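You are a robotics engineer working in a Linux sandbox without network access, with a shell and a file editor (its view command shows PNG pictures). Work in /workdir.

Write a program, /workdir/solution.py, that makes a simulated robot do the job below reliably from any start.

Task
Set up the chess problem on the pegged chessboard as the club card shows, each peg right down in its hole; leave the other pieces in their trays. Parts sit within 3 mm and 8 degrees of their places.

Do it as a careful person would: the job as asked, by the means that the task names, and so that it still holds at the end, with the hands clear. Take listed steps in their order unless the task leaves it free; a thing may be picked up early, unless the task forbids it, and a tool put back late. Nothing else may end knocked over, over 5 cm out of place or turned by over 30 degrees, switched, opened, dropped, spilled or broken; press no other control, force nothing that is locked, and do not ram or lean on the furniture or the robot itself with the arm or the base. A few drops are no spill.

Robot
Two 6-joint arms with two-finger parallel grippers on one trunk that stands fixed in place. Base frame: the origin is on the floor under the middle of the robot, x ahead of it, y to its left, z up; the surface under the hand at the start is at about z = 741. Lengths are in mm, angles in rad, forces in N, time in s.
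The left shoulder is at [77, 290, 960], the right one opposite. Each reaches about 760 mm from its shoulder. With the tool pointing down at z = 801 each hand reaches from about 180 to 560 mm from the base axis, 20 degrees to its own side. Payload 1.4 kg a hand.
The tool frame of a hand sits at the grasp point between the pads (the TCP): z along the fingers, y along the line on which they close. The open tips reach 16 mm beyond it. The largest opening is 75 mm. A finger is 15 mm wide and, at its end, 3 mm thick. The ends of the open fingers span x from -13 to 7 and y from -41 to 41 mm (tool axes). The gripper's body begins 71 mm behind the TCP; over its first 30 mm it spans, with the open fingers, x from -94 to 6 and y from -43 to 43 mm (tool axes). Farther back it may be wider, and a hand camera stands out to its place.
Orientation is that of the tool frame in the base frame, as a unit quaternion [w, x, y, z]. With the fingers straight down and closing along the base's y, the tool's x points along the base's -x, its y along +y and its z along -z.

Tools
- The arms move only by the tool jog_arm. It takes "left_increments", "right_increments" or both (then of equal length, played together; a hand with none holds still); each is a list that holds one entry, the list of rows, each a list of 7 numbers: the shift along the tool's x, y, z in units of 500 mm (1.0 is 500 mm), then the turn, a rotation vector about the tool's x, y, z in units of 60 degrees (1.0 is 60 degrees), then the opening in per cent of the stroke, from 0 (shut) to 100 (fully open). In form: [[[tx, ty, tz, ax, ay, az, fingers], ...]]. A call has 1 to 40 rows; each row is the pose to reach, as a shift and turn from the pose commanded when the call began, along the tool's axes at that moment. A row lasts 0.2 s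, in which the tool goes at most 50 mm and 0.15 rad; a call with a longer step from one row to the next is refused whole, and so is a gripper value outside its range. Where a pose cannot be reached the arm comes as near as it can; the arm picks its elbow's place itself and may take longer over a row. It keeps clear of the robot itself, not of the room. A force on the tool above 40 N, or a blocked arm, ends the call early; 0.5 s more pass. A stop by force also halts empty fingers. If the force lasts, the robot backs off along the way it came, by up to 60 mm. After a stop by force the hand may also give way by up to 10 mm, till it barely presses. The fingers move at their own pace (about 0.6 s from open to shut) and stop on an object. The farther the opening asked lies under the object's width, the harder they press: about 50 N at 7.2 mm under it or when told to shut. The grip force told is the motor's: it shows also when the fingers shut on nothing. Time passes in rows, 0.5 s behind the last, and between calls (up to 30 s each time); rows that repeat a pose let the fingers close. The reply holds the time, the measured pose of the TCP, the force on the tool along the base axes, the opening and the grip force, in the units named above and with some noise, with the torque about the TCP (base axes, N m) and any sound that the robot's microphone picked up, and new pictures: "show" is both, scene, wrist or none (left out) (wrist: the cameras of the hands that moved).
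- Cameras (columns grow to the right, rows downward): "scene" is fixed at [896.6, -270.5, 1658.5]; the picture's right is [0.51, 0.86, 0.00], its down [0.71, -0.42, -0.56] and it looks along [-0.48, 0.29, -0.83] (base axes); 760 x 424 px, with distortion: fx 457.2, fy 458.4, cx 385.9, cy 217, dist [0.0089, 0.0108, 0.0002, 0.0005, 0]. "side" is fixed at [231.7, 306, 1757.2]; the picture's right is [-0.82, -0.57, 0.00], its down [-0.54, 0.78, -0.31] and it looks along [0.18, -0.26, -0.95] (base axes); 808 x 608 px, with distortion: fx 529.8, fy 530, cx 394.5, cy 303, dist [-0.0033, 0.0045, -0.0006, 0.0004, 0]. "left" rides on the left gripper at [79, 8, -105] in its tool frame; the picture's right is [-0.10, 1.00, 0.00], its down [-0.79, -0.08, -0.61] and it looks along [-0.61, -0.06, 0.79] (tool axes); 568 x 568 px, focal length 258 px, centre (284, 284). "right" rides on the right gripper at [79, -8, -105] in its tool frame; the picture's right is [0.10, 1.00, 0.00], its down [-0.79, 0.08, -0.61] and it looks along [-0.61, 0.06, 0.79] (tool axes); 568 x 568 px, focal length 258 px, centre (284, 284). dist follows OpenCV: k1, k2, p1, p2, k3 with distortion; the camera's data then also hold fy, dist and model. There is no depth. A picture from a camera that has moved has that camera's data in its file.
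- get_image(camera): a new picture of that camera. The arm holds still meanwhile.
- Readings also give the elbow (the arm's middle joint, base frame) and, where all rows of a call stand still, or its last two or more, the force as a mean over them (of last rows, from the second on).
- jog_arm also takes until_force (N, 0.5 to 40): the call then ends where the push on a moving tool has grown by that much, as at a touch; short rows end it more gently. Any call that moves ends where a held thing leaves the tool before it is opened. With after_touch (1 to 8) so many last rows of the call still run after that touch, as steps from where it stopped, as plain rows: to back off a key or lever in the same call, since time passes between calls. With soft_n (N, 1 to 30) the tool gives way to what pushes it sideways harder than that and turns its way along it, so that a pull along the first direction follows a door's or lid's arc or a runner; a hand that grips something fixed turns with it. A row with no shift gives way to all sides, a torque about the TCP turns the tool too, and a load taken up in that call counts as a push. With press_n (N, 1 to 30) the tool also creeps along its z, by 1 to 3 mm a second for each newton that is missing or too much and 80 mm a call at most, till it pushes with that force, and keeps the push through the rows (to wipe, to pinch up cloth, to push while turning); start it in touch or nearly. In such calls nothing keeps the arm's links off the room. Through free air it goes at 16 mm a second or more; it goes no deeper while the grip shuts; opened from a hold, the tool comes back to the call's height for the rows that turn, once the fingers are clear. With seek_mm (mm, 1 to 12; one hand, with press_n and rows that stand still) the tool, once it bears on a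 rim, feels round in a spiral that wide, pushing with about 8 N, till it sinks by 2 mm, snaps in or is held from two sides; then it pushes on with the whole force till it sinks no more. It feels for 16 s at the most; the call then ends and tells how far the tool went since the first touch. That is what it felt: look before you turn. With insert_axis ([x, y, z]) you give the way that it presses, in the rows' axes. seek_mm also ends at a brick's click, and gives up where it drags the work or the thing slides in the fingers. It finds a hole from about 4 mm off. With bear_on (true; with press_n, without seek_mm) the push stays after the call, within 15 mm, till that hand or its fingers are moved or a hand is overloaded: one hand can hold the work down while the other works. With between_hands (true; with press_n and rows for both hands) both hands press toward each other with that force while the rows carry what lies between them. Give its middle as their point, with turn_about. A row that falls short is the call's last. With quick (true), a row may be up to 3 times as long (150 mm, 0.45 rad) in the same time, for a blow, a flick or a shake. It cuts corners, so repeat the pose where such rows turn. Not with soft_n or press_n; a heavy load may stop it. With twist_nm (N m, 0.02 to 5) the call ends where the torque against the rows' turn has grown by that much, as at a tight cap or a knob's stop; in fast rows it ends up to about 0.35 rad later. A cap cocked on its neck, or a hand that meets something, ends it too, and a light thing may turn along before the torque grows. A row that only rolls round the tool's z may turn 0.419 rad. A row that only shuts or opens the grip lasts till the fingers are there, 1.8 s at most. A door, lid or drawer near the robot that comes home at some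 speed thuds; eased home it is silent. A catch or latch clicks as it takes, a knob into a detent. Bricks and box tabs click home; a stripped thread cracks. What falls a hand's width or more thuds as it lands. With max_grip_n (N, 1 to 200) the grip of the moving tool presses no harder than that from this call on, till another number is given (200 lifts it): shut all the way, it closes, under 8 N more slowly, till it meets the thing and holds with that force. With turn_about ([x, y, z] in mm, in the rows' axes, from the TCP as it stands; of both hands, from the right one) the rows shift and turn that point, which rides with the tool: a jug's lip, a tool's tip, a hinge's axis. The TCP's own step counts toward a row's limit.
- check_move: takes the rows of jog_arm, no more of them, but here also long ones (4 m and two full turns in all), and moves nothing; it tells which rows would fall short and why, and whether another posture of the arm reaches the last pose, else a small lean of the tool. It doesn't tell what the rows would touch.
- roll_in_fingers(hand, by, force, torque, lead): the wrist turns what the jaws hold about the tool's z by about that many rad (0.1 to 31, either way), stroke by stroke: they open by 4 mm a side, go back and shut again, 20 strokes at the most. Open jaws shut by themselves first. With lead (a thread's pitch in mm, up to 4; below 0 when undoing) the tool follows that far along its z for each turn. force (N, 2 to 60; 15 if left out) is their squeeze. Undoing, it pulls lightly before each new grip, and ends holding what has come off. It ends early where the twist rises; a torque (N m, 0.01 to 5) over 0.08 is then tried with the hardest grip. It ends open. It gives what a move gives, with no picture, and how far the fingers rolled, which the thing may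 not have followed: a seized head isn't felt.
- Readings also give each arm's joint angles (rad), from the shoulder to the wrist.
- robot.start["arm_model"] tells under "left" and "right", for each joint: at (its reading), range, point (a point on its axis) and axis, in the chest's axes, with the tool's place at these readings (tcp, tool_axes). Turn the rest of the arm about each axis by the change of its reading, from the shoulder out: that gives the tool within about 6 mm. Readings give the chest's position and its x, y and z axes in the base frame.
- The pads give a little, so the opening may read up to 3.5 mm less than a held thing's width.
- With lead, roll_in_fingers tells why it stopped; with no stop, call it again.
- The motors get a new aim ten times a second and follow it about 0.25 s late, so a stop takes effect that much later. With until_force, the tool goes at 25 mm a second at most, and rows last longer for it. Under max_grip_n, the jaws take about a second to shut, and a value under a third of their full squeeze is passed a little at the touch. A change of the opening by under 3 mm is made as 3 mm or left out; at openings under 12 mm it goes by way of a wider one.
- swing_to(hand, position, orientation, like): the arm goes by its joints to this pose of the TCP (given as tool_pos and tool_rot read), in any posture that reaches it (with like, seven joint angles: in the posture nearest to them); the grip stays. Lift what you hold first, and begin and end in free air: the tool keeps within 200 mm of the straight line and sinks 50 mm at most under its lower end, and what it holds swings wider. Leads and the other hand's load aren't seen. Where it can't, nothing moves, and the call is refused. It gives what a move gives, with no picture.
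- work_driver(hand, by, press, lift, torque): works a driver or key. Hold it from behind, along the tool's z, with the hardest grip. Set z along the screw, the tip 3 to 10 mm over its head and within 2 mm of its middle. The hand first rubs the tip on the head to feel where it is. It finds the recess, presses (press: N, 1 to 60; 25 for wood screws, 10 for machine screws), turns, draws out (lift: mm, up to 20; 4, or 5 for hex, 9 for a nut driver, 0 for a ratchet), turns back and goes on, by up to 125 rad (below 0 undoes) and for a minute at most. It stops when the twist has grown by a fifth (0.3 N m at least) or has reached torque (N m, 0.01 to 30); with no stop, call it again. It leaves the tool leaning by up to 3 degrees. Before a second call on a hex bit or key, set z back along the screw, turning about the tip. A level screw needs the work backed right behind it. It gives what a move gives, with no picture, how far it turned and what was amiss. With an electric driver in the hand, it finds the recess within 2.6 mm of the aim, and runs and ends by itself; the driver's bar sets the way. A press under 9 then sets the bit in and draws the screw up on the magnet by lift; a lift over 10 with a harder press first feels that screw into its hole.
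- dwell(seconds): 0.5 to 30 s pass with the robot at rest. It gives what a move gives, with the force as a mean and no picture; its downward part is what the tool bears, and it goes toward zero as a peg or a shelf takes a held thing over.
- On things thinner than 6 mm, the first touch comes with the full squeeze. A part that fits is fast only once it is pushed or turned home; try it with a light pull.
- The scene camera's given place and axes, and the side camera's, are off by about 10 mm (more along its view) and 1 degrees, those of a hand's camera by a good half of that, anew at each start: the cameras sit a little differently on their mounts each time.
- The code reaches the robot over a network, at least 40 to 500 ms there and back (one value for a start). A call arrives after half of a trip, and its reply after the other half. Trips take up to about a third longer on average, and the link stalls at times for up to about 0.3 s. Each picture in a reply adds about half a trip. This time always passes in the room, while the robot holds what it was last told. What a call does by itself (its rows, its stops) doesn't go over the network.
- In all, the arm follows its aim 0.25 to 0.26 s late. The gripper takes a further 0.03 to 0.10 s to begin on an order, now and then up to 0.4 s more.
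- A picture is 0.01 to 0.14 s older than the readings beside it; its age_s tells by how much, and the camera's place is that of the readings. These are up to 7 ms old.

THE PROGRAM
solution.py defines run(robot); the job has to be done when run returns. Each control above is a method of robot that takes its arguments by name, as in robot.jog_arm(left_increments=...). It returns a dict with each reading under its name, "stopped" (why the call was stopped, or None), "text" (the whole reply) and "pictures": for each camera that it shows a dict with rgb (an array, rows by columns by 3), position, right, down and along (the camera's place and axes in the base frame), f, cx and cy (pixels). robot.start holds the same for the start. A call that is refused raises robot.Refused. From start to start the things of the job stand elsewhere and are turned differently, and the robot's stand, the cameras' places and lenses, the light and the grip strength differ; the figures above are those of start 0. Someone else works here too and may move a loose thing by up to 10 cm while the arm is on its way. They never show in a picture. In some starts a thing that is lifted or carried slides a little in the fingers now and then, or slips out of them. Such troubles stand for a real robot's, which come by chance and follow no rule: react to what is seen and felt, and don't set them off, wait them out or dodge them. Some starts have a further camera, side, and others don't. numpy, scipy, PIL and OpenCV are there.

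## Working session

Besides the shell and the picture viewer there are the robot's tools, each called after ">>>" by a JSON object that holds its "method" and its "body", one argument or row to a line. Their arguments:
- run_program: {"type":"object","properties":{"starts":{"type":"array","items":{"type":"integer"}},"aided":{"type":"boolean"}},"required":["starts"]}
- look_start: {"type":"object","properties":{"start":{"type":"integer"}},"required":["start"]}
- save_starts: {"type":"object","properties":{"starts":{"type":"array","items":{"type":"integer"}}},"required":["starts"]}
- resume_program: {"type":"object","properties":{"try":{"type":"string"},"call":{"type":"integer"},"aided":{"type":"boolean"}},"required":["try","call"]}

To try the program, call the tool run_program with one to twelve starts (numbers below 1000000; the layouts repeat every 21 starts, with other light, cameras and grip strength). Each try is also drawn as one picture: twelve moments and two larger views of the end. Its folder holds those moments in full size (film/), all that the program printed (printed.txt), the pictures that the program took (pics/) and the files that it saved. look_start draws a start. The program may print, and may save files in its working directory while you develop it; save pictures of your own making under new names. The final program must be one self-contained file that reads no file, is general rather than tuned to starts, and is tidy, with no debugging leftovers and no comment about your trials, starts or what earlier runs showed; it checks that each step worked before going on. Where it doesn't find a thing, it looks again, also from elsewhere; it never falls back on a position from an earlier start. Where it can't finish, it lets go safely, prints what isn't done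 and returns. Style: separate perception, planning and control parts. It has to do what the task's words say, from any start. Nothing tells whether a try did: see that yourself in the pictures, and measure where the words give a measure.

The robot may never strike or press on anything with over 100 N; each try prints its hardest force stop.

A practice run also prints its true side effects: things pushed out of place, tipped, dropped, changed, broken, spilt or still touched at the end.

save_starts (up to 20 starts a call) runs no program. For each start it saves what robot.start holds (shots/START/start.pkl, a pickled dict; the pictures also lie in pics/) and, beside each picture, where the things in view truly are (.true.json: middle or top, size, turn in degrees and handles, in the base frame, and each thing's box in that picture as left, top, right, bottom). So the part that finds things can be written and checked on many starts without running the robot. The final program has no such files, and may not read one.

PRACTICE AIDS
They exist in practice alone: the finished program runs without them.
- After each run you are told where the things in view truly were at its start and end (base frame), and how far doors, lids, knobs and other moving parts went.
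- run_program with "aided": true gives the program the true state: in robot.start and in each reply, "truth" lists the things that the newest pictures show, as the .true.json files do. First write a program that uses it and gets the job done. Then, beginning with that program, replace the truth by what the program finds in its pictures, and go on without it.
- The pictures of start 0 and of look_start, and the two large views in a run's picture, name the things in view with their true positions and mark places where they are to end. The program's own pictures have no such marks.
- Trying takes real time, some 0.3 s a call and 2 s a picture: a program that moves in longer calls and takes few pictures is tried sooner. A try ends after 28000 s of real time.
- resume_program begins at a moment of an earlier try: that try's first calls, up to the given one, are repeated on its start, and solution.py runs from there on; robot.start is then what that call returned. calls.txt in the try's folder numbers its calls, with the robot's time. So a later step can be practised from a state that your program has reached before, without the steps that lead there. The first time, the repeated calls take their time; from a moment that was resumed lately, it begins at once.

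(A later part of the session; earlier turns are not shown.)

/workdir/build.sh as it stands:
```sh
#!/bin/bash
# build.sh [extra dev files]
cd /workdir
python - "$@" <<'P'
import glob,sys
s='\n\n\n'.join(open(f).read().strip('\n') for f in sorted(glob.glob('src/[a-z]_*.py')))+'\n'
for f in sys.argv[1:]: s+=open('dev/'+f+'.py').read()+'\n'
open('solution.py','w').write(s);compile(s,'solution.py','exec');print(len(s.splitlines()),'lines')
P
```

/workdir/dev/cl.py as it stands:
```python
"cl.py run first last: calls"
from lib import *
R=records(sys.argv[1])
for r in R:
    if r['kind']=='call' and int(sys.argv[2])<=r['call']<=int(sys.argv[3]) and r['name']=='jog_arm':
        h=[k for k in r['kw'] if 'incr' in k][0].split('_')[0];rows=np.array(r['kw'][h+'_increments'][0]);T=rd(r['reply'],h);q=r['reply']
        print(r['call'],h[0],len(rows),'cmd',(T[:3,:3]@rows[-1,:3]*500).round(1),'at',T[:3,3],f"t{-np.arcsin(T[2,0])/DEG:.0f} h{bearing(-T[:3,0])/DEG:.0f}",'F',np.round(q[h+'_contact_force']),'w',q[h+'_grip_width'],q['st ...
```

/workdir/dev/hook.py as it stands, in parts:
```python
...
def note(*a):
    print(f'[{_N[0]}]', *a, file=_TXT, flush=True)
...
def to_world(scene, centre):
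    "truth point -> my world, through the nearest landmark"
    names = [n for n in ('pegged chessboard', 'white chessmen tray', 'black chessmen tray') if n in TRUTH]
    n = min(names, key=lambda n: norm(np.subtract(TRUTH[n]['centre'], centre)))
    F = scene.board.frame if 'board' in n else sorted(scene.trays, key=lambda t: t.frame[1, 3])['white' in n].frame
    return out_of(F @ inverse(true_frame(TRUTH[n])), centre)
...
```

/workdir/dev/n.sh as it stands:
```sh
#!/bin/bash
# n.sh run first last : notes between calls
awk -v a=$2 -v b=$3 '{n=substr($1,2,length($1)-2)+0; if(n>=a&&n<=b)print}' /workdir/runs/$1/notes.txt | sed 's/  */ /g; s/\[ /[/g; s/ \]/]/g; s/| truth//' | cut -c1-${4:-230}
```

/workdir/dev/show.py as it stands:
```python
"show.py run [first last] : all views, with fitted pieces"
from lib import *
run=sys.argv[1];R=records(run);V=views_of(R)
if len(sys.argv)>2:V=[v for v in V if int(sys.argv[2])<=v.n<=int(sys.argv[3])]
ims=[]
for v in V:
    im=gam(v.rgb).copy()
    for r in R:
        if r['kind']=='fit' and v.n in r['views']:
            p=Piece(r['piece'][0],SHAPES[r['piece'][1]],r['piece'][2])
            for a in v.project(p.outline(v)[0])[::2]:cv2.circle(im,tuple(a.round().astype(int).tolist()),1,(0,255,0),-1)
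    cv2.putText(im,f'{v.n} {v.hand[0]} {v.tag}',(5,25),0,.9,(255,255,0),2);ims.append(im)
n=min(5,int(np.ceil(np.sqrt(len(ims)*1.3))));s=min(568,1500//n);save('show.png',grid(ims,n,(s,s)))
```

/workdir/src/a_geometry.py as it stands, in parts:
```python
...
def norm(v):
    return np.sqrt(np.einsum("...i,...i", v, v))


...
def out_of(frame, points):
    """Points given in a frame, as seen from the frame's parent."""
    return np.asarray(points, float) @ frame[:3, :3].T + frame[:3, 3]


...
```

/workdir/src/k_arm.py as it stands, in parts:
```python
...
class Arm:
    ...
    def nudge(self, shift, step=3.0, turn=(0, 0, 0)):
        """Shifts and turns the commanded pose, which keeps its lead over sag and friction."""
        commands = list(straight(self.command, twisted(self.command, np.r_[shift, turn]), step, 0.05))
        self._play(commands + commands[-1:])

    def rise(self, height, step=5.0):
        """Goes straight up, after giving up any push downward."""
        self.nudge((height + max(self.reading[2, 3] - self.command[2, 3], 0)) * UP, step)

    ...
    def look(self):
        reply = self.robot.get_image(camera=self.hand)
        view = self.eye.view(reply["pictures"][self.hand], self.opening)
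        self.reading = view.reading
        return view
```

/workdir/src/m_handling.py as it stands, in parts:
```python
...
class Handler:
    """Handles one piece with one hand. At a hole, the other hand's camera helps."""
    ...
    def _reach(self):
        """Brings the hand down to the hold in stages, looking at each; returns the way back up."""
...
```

```bash
cd /workdir && cat src/e_pieces.py
```

```text
# ======================================================================================
# Perception: the pieces.
# ======================================================================================

UNKNOWN, CLOTH, WOOD, RACK, SHADE, BORDER, DARK_SQUARE, LIGHT_SQUARE = range(8)
# What speaks for a piece in front of each of these: being brighter, bluer, greener; and a bias.
STANDING_OUT = {
    "white": np.float32([[0, 0, 0, 0], [12, -15, 3, -4.5], [4.5, 12, 14, -1.6], [10, 11, 12, -2.8],
                         [5.5, 4.5, 3, -2], [6, 2, 3, -3], [8, 8, 10, -3.5], [-3, 0, 0, -0.3]]),
    "black": np.float32([[0, 0, 0, 0], [-11, 2.5, -3, -4], [-8, 12, -2, -5.5], [-11, 12, 0, -4.8],
                         [-5, 15, 0, -2.6], [-6, 12, 0, -3], [-9, 12, 0, -5], [-8, 4, 0, -6.5]])}


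def surfaces(view, scene):
    """For each pixel, the number of the face of table, tray or board that it would show if there
    were no pieces; and what each face is made of."""
    height, width = view.rgb.shape[:2]
    rays = view.rays(lattice(np.arange(height), np.arange(width))[:, 1::-1]).astype(np.float32)
    depth = (TABLE - view.eye[2]) / np.minimum(rays[:, 2], -1e-3)
    spot = view.eye + depth[:, None] * rays - scene.board.frame[:3, 3]
    faces = ((np.abs(spot[:, 0] + 100) < 290) & (np.abs(spot[:, 1]) < 560)).astype(np.uint8)
    materials = [UNKNOWN, CLOTH, DARK_SQUARE, LIGHT_SQUARE]
    for frame, boxes in scene.solids():
        eye, ways = into(frame, view.eye), rays @ frame[:3, :3] + 1e-9
        close = np.flatnonzero(np.abs(eye + ways * ((RIM_TOP - eye[2]) / ways[:, 2:])).max(1) < 230)
        for number, (low, high) in enumerate(boxes):
            a, b = ((low - eye) / ways[close]).T, ((high - eye) / ways[close]).T
            entries = np.minimum(a, b)
            entry = np.maximum(np.maximum(*entries[:2]), entries[2])
            hit = (entry > 0) & (entry < np.minimum(np.maximum(a, b).min(0), depth[close]))
            pixels, side = close[hit], entries[:, hit].argmax(0)
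            depth[pixels], faces[pixels] = entry[hit], len(materials) + side
            materials += [SHADE, SHADE, BORDER if len(boxes) == 1 else RACK if number == 1 else WOOD]
            if len(boxes) == 1:
                place = (eye + ways[pixels] * depth[pixels, None])[:, :2] / SQUARE
                square = np.where(norm(place % 1 - 0.5) * SQUARE < HOLE_RADIUS + 1, 0, 2 + np.floor(place).sum(1) % 2)
                faces[pixels] = np.where(np.abs(place).max(1) < 4, square, faces[pixels])
    return faces.reshape(height, width) * view.unmasked, np.array(materials)


def backdrop(view, scene):
    """For each pixel: what lies behind it, and the logarithm of its colour over that thing's."""
    faces, materials = surfaces(view, scene)
    colours = np.log(cv2.GaussianBlur(view.colour, (0, 0), 0.7) + 12)
    contrast = np.zeros_like(colours)
    for face in np.flatnonzero(np.bincount(faces.ravel())[1:]) + 1:
        shown = faces == face
        contrast[shown] = colours[shown] - np.median(colours[shown][::3], axis=0)
    lighting = cv2.medianBlur(np.clip(128.5 + 150 * contrast[::4, ::4], 0, 255).astype(np.uint8), 35)
    lighting = (cv2.resize(lighting, faces.shape[::-1]).astype(np.float32) - 128) / 150
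    return materials[faces], contrast - lighting


def evidence_in(view, scene):
    """For each colour of piece, an image from -1 (no such piece here) to 1 (there is one)."""
    if view.evidence is None:
        materials, contrast = backdrop(view, scene)
        red, green, blue = np.moveaxis(contrast, -1, 0)
        traits = np.dstack([green, blue - red, 2 * green - red - blue, np.ones_like(red)])
        white, black = (np.tanh(np.sum(traits * STANDING_OUT[colour][materials], -1) / 2) for colour in COLOURS)
        view.evidence = {"white": np.minimum(white, -black), "black": black}
    return view.evidence


@dataclass(eq=False)
class Piece:
    colour: str
    shape: Shape
    frame: np.ndarray

    def __str__(self):
        return " ".join(self.name)

    @property
    def name(self):
        return self.colour, self.shape.kind

    @property
    def axis(self):
        return self.frame[:3, 2]

    @property
    def middle(self):
        return self.at(self.shape.length / 2)

    @property
    def upright(self):
        return self.axis[2] > np.cos(25 * DEG)

    def at(self, height):
        return self.frame[:3, 3] + np.multiply.outer(height, self.axis)

    def gap(self, points):
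        return self.shape.gap(into(self.frame, points))

    def moved(self, twist, pivot):
        turn = rotation(twist[3:])
        return replace(self, frame=pose(turn, twist[:3] + pivot - turn @ pivot) @ self.frame)

    def sits_in(self, hole):
        foot = self.at(PEG_LENGTH) - hole
        return norm(foot[:2]) < 2.5 and abs(foot[2]) < 2.0 and self.axis[2] > np.cos(6 * DEG)

    def _hulls(self, view):
        corners = out_of(self.frame, self.shape.corners)
        pixels, firsts = view.project(corners).astype(np.float32), self.shape.firsts
        return corners, pixels, [a + cv2.convexHull(pixels[a:b], returnPoints=False)[:, 0]
                                 for a, b in zip(firsts, firsts[1:])]

    def paint(self, view, image, value):
        """Fills the piece's silhouette in an image of the view."""
        _, pixels, hulls = self._hulls(view)
        if into(view.camera, self.middle)[2] > 40:
            for hull in hulls:
                cv2.fillConvexPoly(image, np.round(8 * pixels[hull]).astype(np.int32), value, shift=3)
        return image

    def outline(self, view):
        """Points spread evenly over the piece's outline in a view, and the tangents there."""
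        corners, pixels, hulls = self._hulls(view)
        starts, ends = np.concatenate(hulls), np.concatenate([np.roll(hull, -1) for hull in hulls])
        pixels = (pixels - pixels.min(0)) * (250 / max(np.ptp(pixels, axis=0).max(), 1)) + 5
        ways = pixels[ends] - pixels[starts]
        run = np.r_[0, np.cumsum(norm(ways))]
        share, edge = np.modf(np.interp(np.arange(2, run[-1], 6), run, np.arange(len(run))))
        edge, share = edge.astype(int), share[:, None]
        filled = np.zeros((261, 261), np.uint8)
        for hull in hulls:
            cv2.fillConvexPoly(filled, np.round(8 * pixels[hull]).astype(np.int32), 1, shift=3)
        beside = pixels[starts[edge]] + share * ways[edge] + 3.5 * unit(ways[edge])[:, ::-1] * [1, -1]
        free = filled[tuple(np.round(beside).astype(int).T[::-1])] == 0
        first, last = corners[starts[edge[free]]], corners[ends[edge[free]]]
        return first + share[free] * (last - first), unit(last - first)


class Study:
    """Some views, prepared for finding pieces of one colour among known other pieces."""

    COARSE = ((7, False), (5, False), (4, False), (3, False), (2, True), (2, True))
    FINE = ((3, False), (2, True), (2, True), (2, True))
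    GOOD_FIT = 0.5

    def __init__(self, scene, views, colour, others=()):
        self.scene, self.views, self.colour, self.others = scene, list(views), colour, []
        self.free = {view: view.unmasked.copy() for view in views}
        self.evidence = {view: evidence_in(view, scene)[colour].copy() for view in views}
        for other in others:
            self.exclude(other)

    def exclude(self, piece):
        self.others.append(piece)
        for view in self.views:
            taken = cv2.dilate(piece.paint(view, np.zeros_like(view.unmasked), 1), np.ones((3, 3), np.uint8)) > 0
            self.free[view][taken] = self.evidence[view][taken] = 0

    def views_of(self, point, most=6):
        """The nearest views that show a point."""
        views = [view for view in self.views if sample(self.free[view], view.project(point + 9 * DICE)).mean() > 0.4]
        return sorted(views, key=lambda view: norm(view.eye - point))[:most]

    def _measure(self, piece, view, reach, by_colour):
        """The piece's outline against the picture's edges: rows for its twist, misses, weights."""
        points, tangents = piece.outline(view)
        keep = (sample(self.free[view], view.project(points)) > 0) & ~self.scene.hides(view.eye, points)
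        pixels, normals, sensitivity = view.edge_geometry(points[keep], tangents[keep])
        if by_colour:
            miss, rise = find_steps(view.colour, pixels, -normals, reach)
        else:
            miss, rise = find_steps(self.evidence[view], pixels, -normals, reach)
        return twist_rows(points[keep], sensitivity, piece.middle), -miss, np.clip(rise / (22 if by_colour else 1), 0, 1)

    def fit(self, piece, stages, stiffness=np.zeros((6, 6)), most=6):
        """Moves the piece onto its outline in the views, held back by a stiffness about its middle.
        Returns the share of the outline that lies on edges."""
        views, middle = self.views_of(piece.middle, most), pose(origin=UP * piece.shape.length / 2)
        expected, agreement = piece.frame @ middle, 0.0
        for reach, by_colour in stages if views else ():
            rows, miss, strength = map(np.concatenate, zip(*(self._measure(piece, view, reach, by_colour)
                                                             for view in views)))
            weight = strength / (1 + (3 * miss / reach)**2)
            damping = np.diag([0.3] * 3 + [100.0] * 3)
            damping[3:, 3:] += 1e7 * piece.shape.round * np.outer(piece.axis, piece.axis)
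            step = np.linalg.solve(rows.T @ (rows * weight[:, None]) + damping + stiffness,
                                   rows.T @ (weight * miss) + stiffness @ twist_between(piece.frame @ middle, expected))
            piece.frame = twisted(piece.frame @ middle, step) @ inverse(middle)
            agreement = np.sum(strength * np.exp(-miss**2)) / (len(miss) + 10)
        return agreement

    def covered(self, piece, views):
        """How much evidence the piece's silhouette covers in a view, in square millimetres."""
        return np.mean([np.sum(self.evidence[view][piece.paint(view, np.zeros_like(view.unmasked), 1) > 0])
                        * into(view.camera, piece.middle)[2]**3 / norm(piece.middle - view.eye) / view.focal**2
                        for view in views])

    def _fused(self, points, views, blur):
        """The mean evidence at points in space."""
        total, count = np.zeros((2, len(points)), np.float32)
        for view in views:
            pixels = view.project(points)
            total += sample(cv2.GaussianBlur(self.evidence[view], (0, 0), blur), pixels)
            count += sample(self.free[view], pixels)
        return total / np.maximum(count + 0.3, min(len(views), 3))

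    def _guesses(self, seed, shapes, views):
        """For each shape, the few poses with the axis through a seed that fill the evidence best."""
        span, heights = np.arange(-64, 65, 2.0), np.arange(-8, 90, 2.0)
        cells = lattice(seed[0] + span, seed[1] + span, TABLE + heights)
        volume = self._fused(cells, views, 1.0) - 0.2
        volume[self.scene.ground_gap(cells) < -1] = -1.5
        volume = volume.reshape(len(span), len(span), -1)
        heading, lean = np.vstack([[0, 0], lattice(np.arange(0, 360, 10), [68, 81, 94, 106, 118])[:, :2]]).T * DEG
        turns = about(UP, heading) @ about(EY, lean)
        for shape in shapes:
            heights = np.arange(11, shape.length - 4, 3.0)[:, None, None]
            frames = pose(turns, seed - heights * turns[:, :, 2]).reshape(-1, 4, 4)
            spots = (carried(frames, shape.filling[::41]) - cells[0]) / 2
            scores = ndimage.map_coordinates(volume, np.moveaxis(spots, -1, 0), order=0, cval=-1.5).mean(1)
            for _ in range(3):
                frame = frames[scores.argmax()]
                scores[frames[:, :3, 2] @ frame[:3, 2] > 0.6] = -np.inf
                for roll in [0.0] if shape.round else np.arange(30, 360, 60) * DEG:
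                    yield Piece(self.colour, shape, frame @ pose(about(UP, roll)))
                if scores.max() < -0.05:
                    break

    def can_be(self, piece):
        """Whether the piece rests on something and runs through nothing."""
        points = np.vstack([piece.shape.corners, piece.shape.filling[::7]])
        body = out_of(piece.frame, points)
        gaps = np.min([self.scene.ground_gap(body)] + [other.gap(body) for other in self.others], axis=0)
        return gaps.min() < 3.5 and gaps[points[:, 2] > PEG_LENGTH].min() > -3.5

    def best_at(self, seed, shapes):
        """The piece that best explains the evidence round a seed point, or None."""
        views, ranked = self.views_of(seed), []
        for piece in self._guesses(seed, shapes, views) if len(views) > 1 else ():
            ranked.append((self.fit(piece, self.COARSE, most=4) * self.covered(piece, views[:4]), piece))
        best, most = None, 40.0
        for _, piece in sorted(ranked, key=lambda entry: -entry[0])[:4]:
            agreement = self.fit(piece, self.COARSE[2:] + self.FINE[2:])
            score = agreement * self.covered(piece, views)
            if agreement > self.GOOD_FIT and score > most and self.can_be(piece):
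                best, most = piece, score
        return best

    def search(self, spots, shapes, patience=7):
        """All pieces of the shapes that stand or lie over some spots of the table."""
        seeds = (level(spots)[:, None] + np.outer(TABLE + np.arange(7, 39, 3), UP)).reshape(-1, 3)
        seeds = seeds[np.abs(self.scene.ground_gap(seeds) - 13) < 9]
        seeds, found = seeds[self._fused(seeds, self.views, 3.5) > 0.15], []
        while patience and len(seeds):
            core, body, around = (self._fused(seeds, self.views, blur) for blur in (3.5, 6.0, 16.0))
            scores = np.where(core + body > 0.3, core + body - 1.5 * around, -np.inf)
            if np.isinf(scores.max()):
                break
            piece = self.best_at(seeds[scores.argmax()], shapes)
            if piece is None:
                seeds, patience = seeds[norm(seeds - seeds[scores.argmax()]) > 15], patience - 1
            else:
                found.append(piece)
                self.exclude(piece)
                seeds = seeds[piece.gap(seeds) > 4]
        return found


class Tracker:
    """Follows a piece whose pose is nearly known by its edges alone, whatever lies behind it."""

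    STEPS = np.arange(-20, 20.1, 0.5)
    TRIALS = np.vstack([np.zeros(6), np.random.default_rng(0).normal(size=(600, 6))])
    STIFFNESS, GOOD_FIT = 0.002, 0.47
    # How far a piece may be from where it is expected: along, then about three axes.
    AT_REST = np.array([2.0, 2.0, 1.2, 1.5 * DEG, 1.5 * DEG, 3 * DEG])
    GRIPPED = np.array([2.5, 1.0, 2.5, 3 * DEG, 6 * DEG, 3 * DEG])
    IN_HOLE = np.array([1.0, 1.0, 2.4, 3 * DEG, 3 * DEG, 15 * DEG])

    def __init__(self, scene, views, piece):
        self.scene, self.free = scene, {}
        for view in views:
            taken = np.zeros_like(view.unmasked)
            for other in scene.pieces:
                if norm(other.middle - view.eye) < norm(piece.middle - view.eye) - 5:
                    other.paint(view, taken, 1)
            self.free[view] = view.unmasked * (1 - cv2.dilate(taken, np.ones((5, 5), np.uint8)))

    def _across_outline(self, piece, pivot):
        """Rows for the piece's twist about a pivot, and the strength of edges across its outline."""
        rows, strengths = [], []
        for view, free in self.free.items():
            points, tangents = piece.outline(view)
            keep = (sample(free, view.project(points)) > 0) & ~self.scene.hides(view.eye, points)
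            pixels, normals, sensitivity = view.edge_geometry(points[keep], tangents[keep])
            pixels = pixels[:, None] + self.STEPS[:, None] * normals[:, None]
            rise = sample(view.colour, pixels + normals[:, None]) - sample(view.colour, pixels - normals[:, None])
            if piece.colour == "black":
                rise = np.maximum(rise, -0.2 * rise)
            rows.append(twist_rows(points[keep], sensitivity, pivot))
            strengths.append(np.maximum(norm(rise) - 4, 0) * sample(free, pixels))
        return np.vstack(rows), np.vstack(strengths)

    def _improve(self, piece, pivot, ways, change, scatters):
        """Improves a change of pose: by trials of some scatters or, for none, by least squares."""
        for scatter in scatters:
            rows, strengths = self._across_outline(piece.moved(ways @ change, pivot), pivot + ways[:3] @ change)
            rows = rows @ ways
            if len(rows) < 15:
                return 0.0, change
            if scatter:
                trials = scatter * self.TRIALS
                worth = ndimage.gaussian_filter1d(strengths / (strengths + 15), 1 + 3 * scatter)
                steps = np.clip(2 * (trials @ rows.T - self.STEPS[0]) + 0.5, 0, len(self.STEPS) - 1).astype(int)
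                scores = worth[np.arange(len(rows)), steps].mean(1) - self.STIFFNESS * norm(change + trials)**2
                change = change + trials[scores.argmax()]
            else:
                nearby = strengths * np.exp(-(self.STEPS / 1.8)**4)
                peaks = np.maximum(nearby - 0.7 * nearby.max(1, keepdims=True), 1e-6)
                miss, strength = peaks @ self.STEPS / peaks.sum(1), np.minimum(nearby.max(1) / 14, 1)
                weighted = rows.T * strength / (1 + (miss / 0.8)**2)
                change = change + np.linalg.solve(weighted @ rows + 8 * np.eye(6), 1.3 * weighted @ miss - 4 * change)
        return np.sum(strength * np.exp(-(miss / 0.8)**2)) / (len(miss) + 10) - self.STIFFNESS * change @ change, change

    def follow(self, piece, pivot, axes, spreads):
        """The piece as it is seen, and the share of its outline that lies on edges. It may have
        shifted along and turned about some axes through a pivot, each by about its spread."""
        ways = np.kron(np.eye(2), axes) * spreads
        if piece.shape.round:
            ways[3:] -= np.outer(piece.axis, piece.axis) @ ways[3:]
        ranked = [(0.0, change) for change in self.TRIALS]
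        for count, scatters in ((24, (0.6, 0.25, 0, 0)), (6, (0.5, 0.2, 0.1, 0, 0)), (2, (0.2, 0.05, 0, 0, 0, 0))):
            ranked = sorted((self._improve(piece, pivot, ways, change, scatters) for _, change in ranked[:count]),
                            key=lambda entry: -entry[0])
        agreement, change = ranked[0]
        return piece.moved(ways @ change, pivot), agreement
```

```bash
cd /workdir/dev && for s in 0 3; do echo == $s; tail -3 ../runs/016_start$s/printed.txt | cut -c1-400; grep -n "PLAN S\|SETBACK" ../runs/016_start$s/notes.txt | sed 's/  */ /g' | cut -c1-260 | head -9; done
```

```text
== 0
Looking again, as the right arm stopped short: None.
open ['h6']
e8: H h8: S T H g7: H h7: H h6: S S S S S S S S S S S S S S d5: H g2: H g1: H ! H cpu 368
29:[100] PLAN S black king [ 483.1 -398.3 754. ] tilt 93 head -2 | truth d[-0.9 0.1 -1. ] tilt 93 @100 risk 1.8 right s 13.0 open 0 [ 461. -377.6 777.1] tilt 8 head -17 roll -0 skew 15 pad [ -3.4 -18.7 22.6] to [ -0.9 -23. 0. ]
98:[311] PLAN S white knight [649.4 389.4 753.8] tilt 99 head -77 | truth d[ 0.1 0. -0.2] tilt 97 @311 risk 3.9 left s 13.0 open 0 [624.5 387.1 776.3] tilt 48 head 58 roll 0 skew -44 pad [ -0.2 -11.9 31.2] to [36.1 8.1 -0. ]
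108:[329] PLAN S white knight [652.1 388.2 753.3] tilt 97 head -84 | truth d[ 0.7 -0.2 -0.7] tilt 97 @329 risk 3.8 left s 13.0 open 0 [629.3 387.2 775.6] tilt 48 head 66 roll 0 skew -30 pad [ 2.1 -14.8 28.8] to [22.9 2.5 -0. ]
115:[343] PLAN S white knight [659.4 391.6 753.3] tilt 97 head -95 | truth d[ 0.1 -0. -0.7] tilt 97 @343 risk 2.6 left s 13.0 open 0 [634.5 410.8 775.6] tilt 48 head -35 roll -0 skew -59 pad [-1.8 8.3 33.1] to [14.9 -1.3 -0. ]
120:[358] PLAN S white knight [659.6 391.4 753.8] tilt 98 head -94 | truth d[ 0.2 -0.2 -0.2] tilt 97 @358 risk 2.6 left s 13.0 open 0 [632.2 410.4 774.2] tilt 48 head -34 roll -0 skew -59 pad [-4.5 9.4 33.1] to [22.9 -1.6 -0. ]
126:[378] PLAN S white knight [660.6 389.2 753.7] tilt 98 head -101 | truth d[ 0.2 -0.4 -0.3] tilt 97 @378 risk 2.3 left s 13.0 open 0 [635.8 411.4 774. ] tilt 48 head -41 roll -0 skew -59 pad [-4.5 9.4 33.1] to [14.7 -2.9 -0. ]
133:[399] PLAN S white knight [660.6 389.1 753.8] tilt 98 head -101 | truth d[ 0.3 -0.5 -0.2] tilt 97 @399 risk 2.3 left s 13.0 open 0 [635.7 411.2 774.2] tilt 48 head -41 roll -0 skew -59 pad [-4.5 9.4 33.1] to [14.7 -2.8 -0. ]
138:[415] PLAN S white knight [660.7 389.2 753.6] tilt 98 head -100 | truth d[ 0.3 -0.4 -0.4] tilt 97 @415 risk 2.0 left s 13.0 open 0 [635.6 411.1 771. ] tilt 48 head -40 roll -0 skew -59 pad [-6.8 9.4 31.1] to [14.8 -2.7 -0. ]
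143:[431] PLAN S white knight [661. 388.6 753.8] tilt 98 head -102 | truth d[ 0.6 -0. -0.2] tilt 97 @431 risk 2.0 left s 13.0 open 0 [636.7 401.4 775.8] tilt 32 head 18 roll 0 skew -59 pad [-10.3 -9.8 30.4] to [14.7 -3.2 -0. ]
== 3
Looking again, as the left arm stopped short: stopped in row 4 (left hand): the held thing left the tool; the commanded pose is now the measured one.
open ['d5']
h6: T H h7: H H h8: H H g1: H g2: H g7: H H e8: T ! H ! H d5: S S S S S S S S S S S S S S cpu 391
170:[539] SETBACK the right arm stopped short: None
178:[563] SETBACK the left arm stopped short: stopped in row 4 (left hand): the held thing left the tool; the commanded pose is now the measured one
205:[639] PLAN S white queen [579.8 358.3 754.6] tilt 92 head 93 | truth d[ 0.1 -0.3 -0.4] tilt 92 @639 risk 1.3 left s 13.0 open 0 [555.4 339.9 777.5] tilt 24 head 3 roll 0 skew 88 pad [-14.1 0. 30.7] to [36.9 2. -0. ]
210:[655] PLAN S white queen [577.8 359.3 754.4] tilt 92 head 93 | truth d[ 0.1 -0.4 -0.6] tilt 92 @655 risk 1.4 left s 53.5 open 0 [552.2 381.3 776.4] tilt 24 head 3 roll -0 skew 88 pad [-13. 0. 30.6] to [36.9 2.1 -0. ]
215:[669] PLAN S white queen [579.4 359. 754.7] tilt 91 head 96 | truth d[-0.3 -0.6 -0.3] tilt 92 @669 risk 1.2 left s 53.5 open 0 [552.6 379.6 776.8] tilt 24 head 6 roll 0 skew 89 pad [-13. -0. 30.6] to [36.8 4.1 -0. ]
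220:[684] PLAN S white queen [578.5 358.3 754.5] tilt 92 head 95 | truth d[-0.1 -0.4 -0.5] tilt 92 @684 risk 1.4 left s 53.5 open 0 [552.3 379.5 776.2] tilt 24 head 5 roll -0 skew 88 pad [-13. -0. 30.6] to [36.9 3.2 -0. ]
225:[699] PLAN S white queen [577.7 357.4 754.4] tilt 92 head 94 | truth d[ 0.1 -0.3 -0.6] tilt 92 @699 risk 1.4 left s 53.5 open 0 [551.6 379. 776.2] tilt 24 head 4 roll -0 skew 88 pad [-13. -0. 30.6] to [36.9 2.7 -0. ]
230:[715] PLAN S white queen [577.9 356.2 754.6] tilt 91 head 95 | truth d[ 0.4 -0.5 -0.4] tilt 92 @715 risk 1.2 left s 53.5 open 0 [551.4 377.2 776.7] tilt 24 head 5 roll 0 skew 89 pad [-13. -0. 30.6] to [36.8 3.5 -0. ]
235:[730] PLAN S white queen [578.2 356. 754.4] tilt 91 head 95 | truth d[-0.3 0.3 -0.6] tilt 92 @730 risk 1.3 left s 53.5 open 0 [552. 377.3 776.5] tilt 24 head 5 roll 0 skew 89 pad [-13. -0. 30.6] to [36.9 3. -0. ]
```

```bash
cd /workdir/dev && export OMP_NUM_THREADS=1 OPENBLAS_NUM_THREADS=1 && ./n.sh 016_start3 630 670 200 && python cl.py 016_start3 640 668 && python show.py 016_start3 636 656
```

```text
[634] seated 0.81 black rook [531.7 190.8 775.9] tilt 0 head 0  d[-0.6 0.1 -0.1] tilt 0 @634
[634] ADVANCE d5 1 cpu 237
[639] PLAN S white queen [579.8 358.3 754.6] tilt 92 head 93  d[0.1 -0.3 -0.4] tilt 92 @639 risk 1.3 left s 13.0 open 0 [555.4 339.9 777.5] tilt 24 head 3 roll 0 skew 88 pad [-14.1 0. 30.7] to [36.9 2
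[641] aim 0.70 shift [0.5 0. -0.4] togo [0.5 1. -45.8] lead [-0.2 0.4 -0.9]
[643] aim 0.68 shift [0.4 0.1 -0.2] togo [0.3 0.7 -14.4] lead [0.1 0.6 -2.2]
[647] aim 0.62 shift [0.5 0. -0.3] togo [0.3 -0.3 0.5] lead [-0.2 0.5 -2.7]
[651] ADVANCE d5 2 cpu 248
[655] PLAN S white queen [577.8 359.3 754.4] tilt 92 head 93  d[0.1 -0.4 -0.6] tilt 92 @655 risk 1.4 left s 53.5 open 0 [552.2 381.3 776.4] tilt 24 head 3 roll -0 skew 88 pad [-13. 0. 30.6] to [36.9 2
[657] aim 0.64 shift [0.1 -0.1 -0.4] togo [0.1 0.6 -45.2] lead [-0.3 0.9 -0.1]
[659] aim 0.60 shift [0.6 -0.2 -0.4] togo [0.5 0.3 -15.8] lead [-0.2 0.9 -2.4]
[663] aim 0.62 shift [0.1 0.1 -0.3] togo [-0.6 0.1 -0.3] lead [-0.1 0.8 -3.2]
[665] ADVANCE d5 3 cpu 258
[669] PLAN S white queen [579.4 359. 754.7] tilt 91 head 96  d[-0.3 -0.6 -0.3] tilt 92 @669 risk 1.2 left s 53.5 open 0 [552.6 379.6 776.8] tilt 24 head 6 roll 0 skew 89 pad [-13. -0. 30.6] to [36.8 4
640 l 10 cmd [-21.8   6.8 -68.5] at [555.6 327.3 820.2] t20 h3 F [-4. -0. -1.] w 37.9 
642 l 7 cmd [  0.6   1.2 -33.2] at [555.7 328.5 788.5] t20 h3 F [-0.  0.  2.] w 0.0 
644 l 3 cmd [-0.   0.6 -3.9] at [555.7 329.  784.7] t20 h3 F [-1. -1.  1.] w 0.0 
645 l 4 cmd [ 0.2  0.2 -9.7] at [556.5 329.2 775.8] t20 h3 F [-1.  0.  1.] w 0.0 
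646 l 2 cmd [-0.5 -0.  -1.7] at [555.8 329.2 773.7] t20 h3 F [ 0. -1.  1.] w 0.0 
648 l 20 cmd [36.9  2.   1.2] at [600.2 331.8 778.9] t22 h3 F [-4.  1.  6.] w 0.0 
649 l 4 cmd [-6.9  1.9 -4.3] at [590.5 333.4 768.1] t21 h3 F [ 4. -1. -1.] w 0.0 
650 l 3 cmd [ 1.6 -0.   5.4] at [590.2 333.  771.5] t21 h3 F [ 1. -0. -1.] w 0.0 
651 l 7 cmd [-2.9 -0.2 33. ] at [584.2 333.  803. ] t20 h3 F [ 1. -0. -2.] w 0.0 
652 l 8 cmd [-11.7  32.   80.4] at [564.3 346.6 888. ] t27 h-38 F [ 0. -0. -1.] w 75.0 
654 l 16 cmd [17.   8.7 -0.4] at [573.6 329.1 891.5] t27 h49 F [-2.  0.  1.] w 75.0 
656 l 10 cmd [  3.3  37.9 -74.8] at [549.8 367.2 818.4] t20 h3 F [-4.  0. -0.] w 39.0 
658 l 7 cmd [  0.2   1.1 -31.9] at [550.4 368.4 788.5] t20 h3 F [ 1. -1.  1.] w 0.0 
660 l 3 cmd [ 0.4  0.  -4.5] at [550.5 368.6 784.8] t21 h3 F [ 0. -0.  2.] w 0.0 
661 l 4 cmd [  0.2   0.5 -11.2] at [550.9 369.  773.4] t21 h3 F [-1.  0.  2.] w 0.0 
662 l 2 cmd [ 0.   0.  -0.8] at [551.1 368.7 773.2] t20 h3 F [-3.  0.  3.] w 0.0 
664 l 20 cmd [36.9  2.2  0.2] at [588.6 372.  771.7] t21 h3 F [-5.  0.  0.] w 0.0 
665 l 7 cmd [-3.  -0.2 33.8] at [584.7 372.  801.3] t20 h3 F [ 1.  1. -1.] w 0.0 
666 l 8 cmd [-39.1   5.7  82.8] at [562.3 348.1 888.7] t28 h-37 F [ 4. -0. -0.] w 74.5 
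668 l 16 cmd [17.   8.8 -1. ] at [571.8 330.1 891.1] t27 h49 F [-6.  0. -0.] w 74.5 
```

View /workdir/v/show.png

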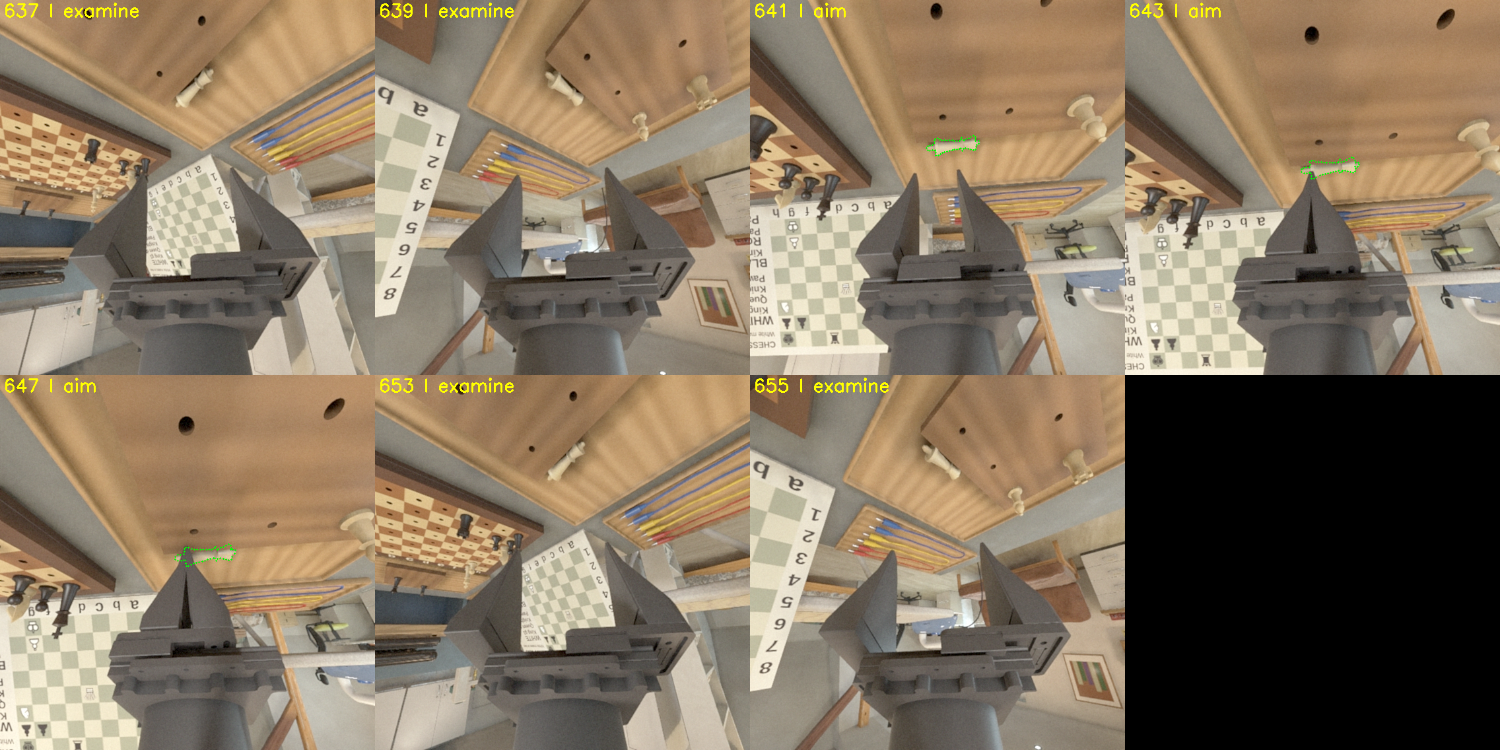

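```bash
cd /workdir && cat dev/hook.py && cat > dev/x1.py <<'E'
RESUME='016_start3/state_651'
def _shove(s,stroke):
    clear=s._reach();n=int(norm(stroke)/4)
    for k in range(n):
        s.arm.nudge(stroke/n,2.0);s.crew.look(s.hand,s.piece.middle)
        t=TRUTH['white pegged queen'];note('  step',out_of(s.arm.tool,[-4.9,0,16]),s.arm.force,to_world(s.scene,t['centre']),t['tilt'],t.get('yaw'))
    s.arm.rise(30)
    for k in range(3):
        s.crew.look(s.hand,s.piece.middle);t=TRUTH['white pegged queen'];note('  after',to_world(s.scene,t['centre']));s.arm.robot.dwell(seconds=1)
    raise RuntimeError('done')
Handler.shove=_shove
E
./build.sh hook trace x1
```

```text
# ---- development hooks ----
import pickle as _pk, time as _time, traceback as _tb
np.set_printoptions(precision=1, suppress=True, linewidth=200)
_LOG = None; _TXT = None; TRUTH = {}; _N = [0]; _PENDING = []
def note(*a):
    print(f'[{_N[0]}]', *a, file=_TXT, flush=True)
def record(kind, **d):
    _pk.dump(dict(kind=kind, call=_N[0], **d), _LOG); _LOG.flush()
def flush_views():
    while _PENDING:
        v = _PENDING.pop(0)
        record('view', n=v.n, rgb=v.rgb, f=v.focal, hand=v.hand, reading=v.reading, opening=v.opening, tool=v.tool, mount=v.mount,
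               located=v.located, tag=v.tag, truth=v.truth, mask=np.packbits(v.unmasked>0) if 'unmasked' in vars(v) else None)
class Proxy:
    def __init__(s, robot):
        global _LOG, _TXT
        _LOG = open('log.pk', 'wb'); _TXT = open('notes.txt', 'w'); _N[0] = 0; TRUTH.clear(); del _PENDING[:]
        s.r = robot; s.start = robot.start; s.Refused = robot.Refused; s.seen(robot.start); s.last = robot.start
    def seen(s, r):
        for t in r.get('truth') or []:
            k = t['name']
            if k == 'black pegged pawn':
                both = [u for u in r['truth'] if u['name'] == k]
                ks = [k + '0', k + '1']
                d = [norm(np.subtract(TRUTH[x]['centre'], t['centre'])) if x in TRUTH else 15 for x in ks]
                k = ks[[u is t for u in both].index(True)] if len(both) == 2 else ks[int(np.argmin(d))]
            TRUTH[k] = dict(t, call=_N[0])
    def __getattr__(s, name):
        def call(**kw):
            if len(_PENDING) > 12: flush_views()
            r = getattr(s.r, name)(**kw); _N[0] += 1; s.seen(r); s.last = r
            record('call', name=name, kw=kw, reply={k: v for k, v in r.items() if k != 'pictures'})
            return r
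        return call
TAG = ['']
_look = Arm.look
def _look2(s):
    v = _look(s); v.n = _N[0]; v.tag = TAG[0]; v.truth = s.robot.last.get('truth'); _PENDING.append(v); return v
Arm.look = _look2
def true_frame(t):
    return pose(about(UP, t['yaw'] * DEG), [*t['centre'][:2], t['foot_top_z'][0]])
def to_world(scene, centre):
    "truth point -> my world, through the nearest landmark"
    names = [n for n in ('pegged chessboard', 'white chessmen tray', 'black chessmen tray') if n in TRUTH]
    n = min(names, key=lambda n: norm(np.subtract(TRUTH[n]['centre'], centre)))
    F = scene.board.frame if 'board' in n else sorted(scene.trays, key=lambda t: t.frame[1, 3])['white' in n].frame
    return out_of(F @ inverse(true_frame(TRUTH[n])), centre)
def snapshot(c, name, **extra):
    flush_views(); S = c.scene
    st = dict(board=S.board.frame, trays=[t.frame for t in S.trays], pieces=[(p.colour, p.shape.kind, p.frame) for p in S.pieces], truth=dict(TRUTH), extra=extra, n=_N[0],
              arms={h: dict(command=a.command, aim=a.aim, reading=a.reading, opening=a.opening, mount=a.eye.mount, given=a.eye.given_mount,
                            err={k: v for k, v in vars(a.eye.errors).items()}) for h, a in c.arms.items()})
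    _pk.dump(st, open(f'state_{name}.pk', 'wb'))
def restore(robot, path, cls=None):
    st = _pk.load(open('/workdir/runs/' + path + '.pk', 'rb')); cls = cls or Crew; c = cls.__new__(cls); S = c.scene = Scene()
    S.board = Board(st['board']); S.trays = [Tray(f) for f in st['trays']]; S.pieces = [Piece(a, SHAPES[k], f) for a, k, f in st['pieces']]
    TRUTH.update(st['truth']); c.arms = {}; _N[0] = st['n']
    for h, d in st['arms'].items():
        a = c.arms[h] = Arm.__new__(Arm); a.robot = robot; a.hand = h
        a.command, a.aim, a.reading, a.opening = d['command'], d['aim'], d['reading'], d['opening']; a.force = np.zeros(3)
        e = a.eye = Eye.__new__(Eye); e.hand = h; e.mount = d['mount']; e.given_mount = d['given']; e.errors = ArmErrors(h); vars(e.errors).update(d['err'])
    record('scene', board=S.board.frame, trays=[t.frame for t in S.trays])
    return c, st['extra']
2683 lines
```

>>> {"method": "resume_program", "body": {
  "try": "016_start3",
  "call": 651,
  "aided": true
}}

```text
start 3: the program ran to its end; ended at 1232 s after 36 calls; force stops 0; side effects: none; picture: runs/017_start3/film.png
truly, at the start (base frame, mm): pegged chessboard middle [540.0, 72.0, 756.0], turned 9.0 degrees; white pegged king middle [462.0, 387.0, 786.0], turned -84.0 degrees; white pegged pawn middle [405.0, 427.0, 769.0], turned 51.0 degrees; white pegged knight middle [586.0, 301.0, 757.0], turned 84.0 degrees; white pegged queen middle [578.0, 348.0, 759.0], turned -174.0 degrees; black pegged pawn middle [461.0, -345.0, 769.0], turned 177.0 degrees; black pegged rook middle [508.0, -354.0, 759.0], turned 70.0 degrees; black pegged king middle [661.0, -283.0, 758.0], turned -52.0 degrees; black pegged pawn middle [633.0, -184.0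, 769.0], turned -44.0 degrees; empty can middle [60.0, -659.0, 962.0], turned -174.0 degrees; sandwich press switch middle [538.0, -660.0, 933.0], turned to -7.0 degrees (shut -7.0, open 7.0); black pegged queen middle [526.0, -250.0, 782.0], turned -84.0 degrees; empty can middle [-24.0, -668.0, 962.0], turned -174.0 degrees; black pegged knight middle [602.0, -303.0, 776.0], turned -84.0 degrees; white pegged rook middle [456.0, 446.0, 775.0], turned -84.0 degrees; black chessmen tray middle [591.0, -244.0, 753.0], turned -84.0 degrees
truly, at the end (base frame, mm): pegged chessboard middle [540.0, 72.0, 756.0], turned 9.0 degrees; white pegged king middle [631.0, -20.0, 792.0], turned -129.0 degrees; white pegged pawn middle [626.0, 9.0, 777.0], turned -20.0 degrees; white pegged knight middle [637.0, 133.0, 781.0], turned 47.0 degrees; white pegged queen middle [591.0, 351.0, 759.0], turned -172.0 degrees; black pegged pawn middle [603.0, 158.0, 777.0], turned -126.0 degrees; black pegged rook middle [539.0, 178.0, 780.0], turned -52.0 degrees; black pegged king middle [628.0, 192.0, 792.0], turned 94.0 degrees; black pegged pawn middle [632.0, 162.0, 777.0], turned 1.0 degrees; white chessmen tray middle [527.0, 393.0, 753.0], turned -84.0 degrees; white pegged bishop middle [526.0, 453.0, 778.0], turned -84.0 degrees; white pegged rook middle [456.0, 446.0, 775.0], turned -84.0 degrees; blue patch plug middle [729.0, 377.0, 755.0], turned -173.0 degrees; blue patch plug middle [760.0, 381.0, 755.0], turned -173.0 degrees; blue patch lead middle [729.0, 509.0, 752.0]; yellow patch plug middle [790.0, 384.0, 755.0], turned -173.0 degrees
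truly, parts that move: sandwich press switch turns from -7 (shut) to 7 (open) degrees: -7 at the start, -7 to -7 on the way, -7 at the end
andler.shove(plan.stroke)
    ~~~~~~~~~~~~~^^^^^^^^^^^^^
  File "solution.py", line 2681, in _shove
    raise RuntimeError('done')
RuntimeError: done

S cpu 15
```

```bash
cd /workdir/dev && ./n.sh 017_start3 0 2000 200
```

```text
[651] ADVANCE d5 3 cpu 0
[655] PLAN S white queen [577.7 359.3 754.6] tilt 92 head 93  d[0. -0.4 -0.4] tilt 92 @655 risk 1.3 left s 53.5 open 0 [552. 381.2 776.6] tilt 24 head 3 roll 0 skew 88 pad [-13. -0. 30.6] to [36.9 2.2
[657] aim 0.65 shift [0.2 -0.1 -0.6] togo [0.2 0.6 -45.6] lead [-0.4 0.6 -0.7]
[659] aim 0.64 shift [0.2 0. -0.4] togo [0.2 0.6 -15.4] lead [-0.1 0.6 -2.5]
[662] aim 0.60 shift [-0.3 0.1 -0.5] togo [-0.4 -0.5 -0.4] lead [-0.2 0.6 -2.7]
[664] step [565.3 382.8 763.7] [-4.5 -0.3 3.1] [577.7 359.7 755.] 92 -173.0
[666] step [568.4 383. 763.6] [-5.8 -1.3 3.9] [577.7 359.7 755.] 92 -173.0
[668] step [573.6 383.4 763.9] [-4.5 -0.4 0.9] [577.7 359.7 755.] 92 -173.0
[670] step [579.5 384. 764.4] [-1.7 -0.1 0.5] [579.7 359.6 755.] 92 -172.0
[672] step [586. 384.6 765.3] [-4.3 -0.1 3.3] [584.7 360.3 755.] 92 -169.0
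[674] step [590.2 385.1 766.2] [-4.5 -1.4 3.7] [587.7 360.1 755.] 92 -170.0
[676] step [595.7 385.8 767.1] [-5.6 -0.4 4.6] [590.8 361. 755.] 92 -170.0
[678] step [600.8 386.4 767.5] [-2.9 0.2 3.6] [593.8 360.8 755.] 92 -172.0
[680] step [605.5 387. 767.2] [-2.8 -0.2 1.3] [595.8 361.7 755.] 92 -180.0
[682] after [592.8 360.9 755.]
[684] after [592.8 360.9 755.]
[686] after [592.8 360.9 755.]
[687] Traceback (most recent call last):
 File "solution.py", line 2667, in run
 job.work();print('open',job.open_squares())
 ~~~~~~~~^^
 File "solution.py", line 2522, in work
 self._advance(square)
 ~~~~~~~~~~~~~^^^^^^^^
 File "solution.py", line 2597, in g
 r=f(s,*a,**k)
 File "solution.py", line 2492, in _advance
 if router.taking_risk < 1.6 or not self._make_way(router):
 ~~~~~~~~~~~~~~^^^^^^^^
 File "solution.py", line 2476, in _make_way
 self._handle(router, shove)
 ~~~~~~~~~~~~^^^^^^^^^^^^^^^
 File "solution.py", line 2597, in g
 r=f(s,*a,**k)
 File "solution.py", line 2451, in _handle
 handler.shove(plan.stroke)
 ~~~~~~~~~~~~~^^^^^^^^^^^^^
 File "solution.py", line 2681, in _shove
 raise RuntimeError('done')
RuntimeError: done
```

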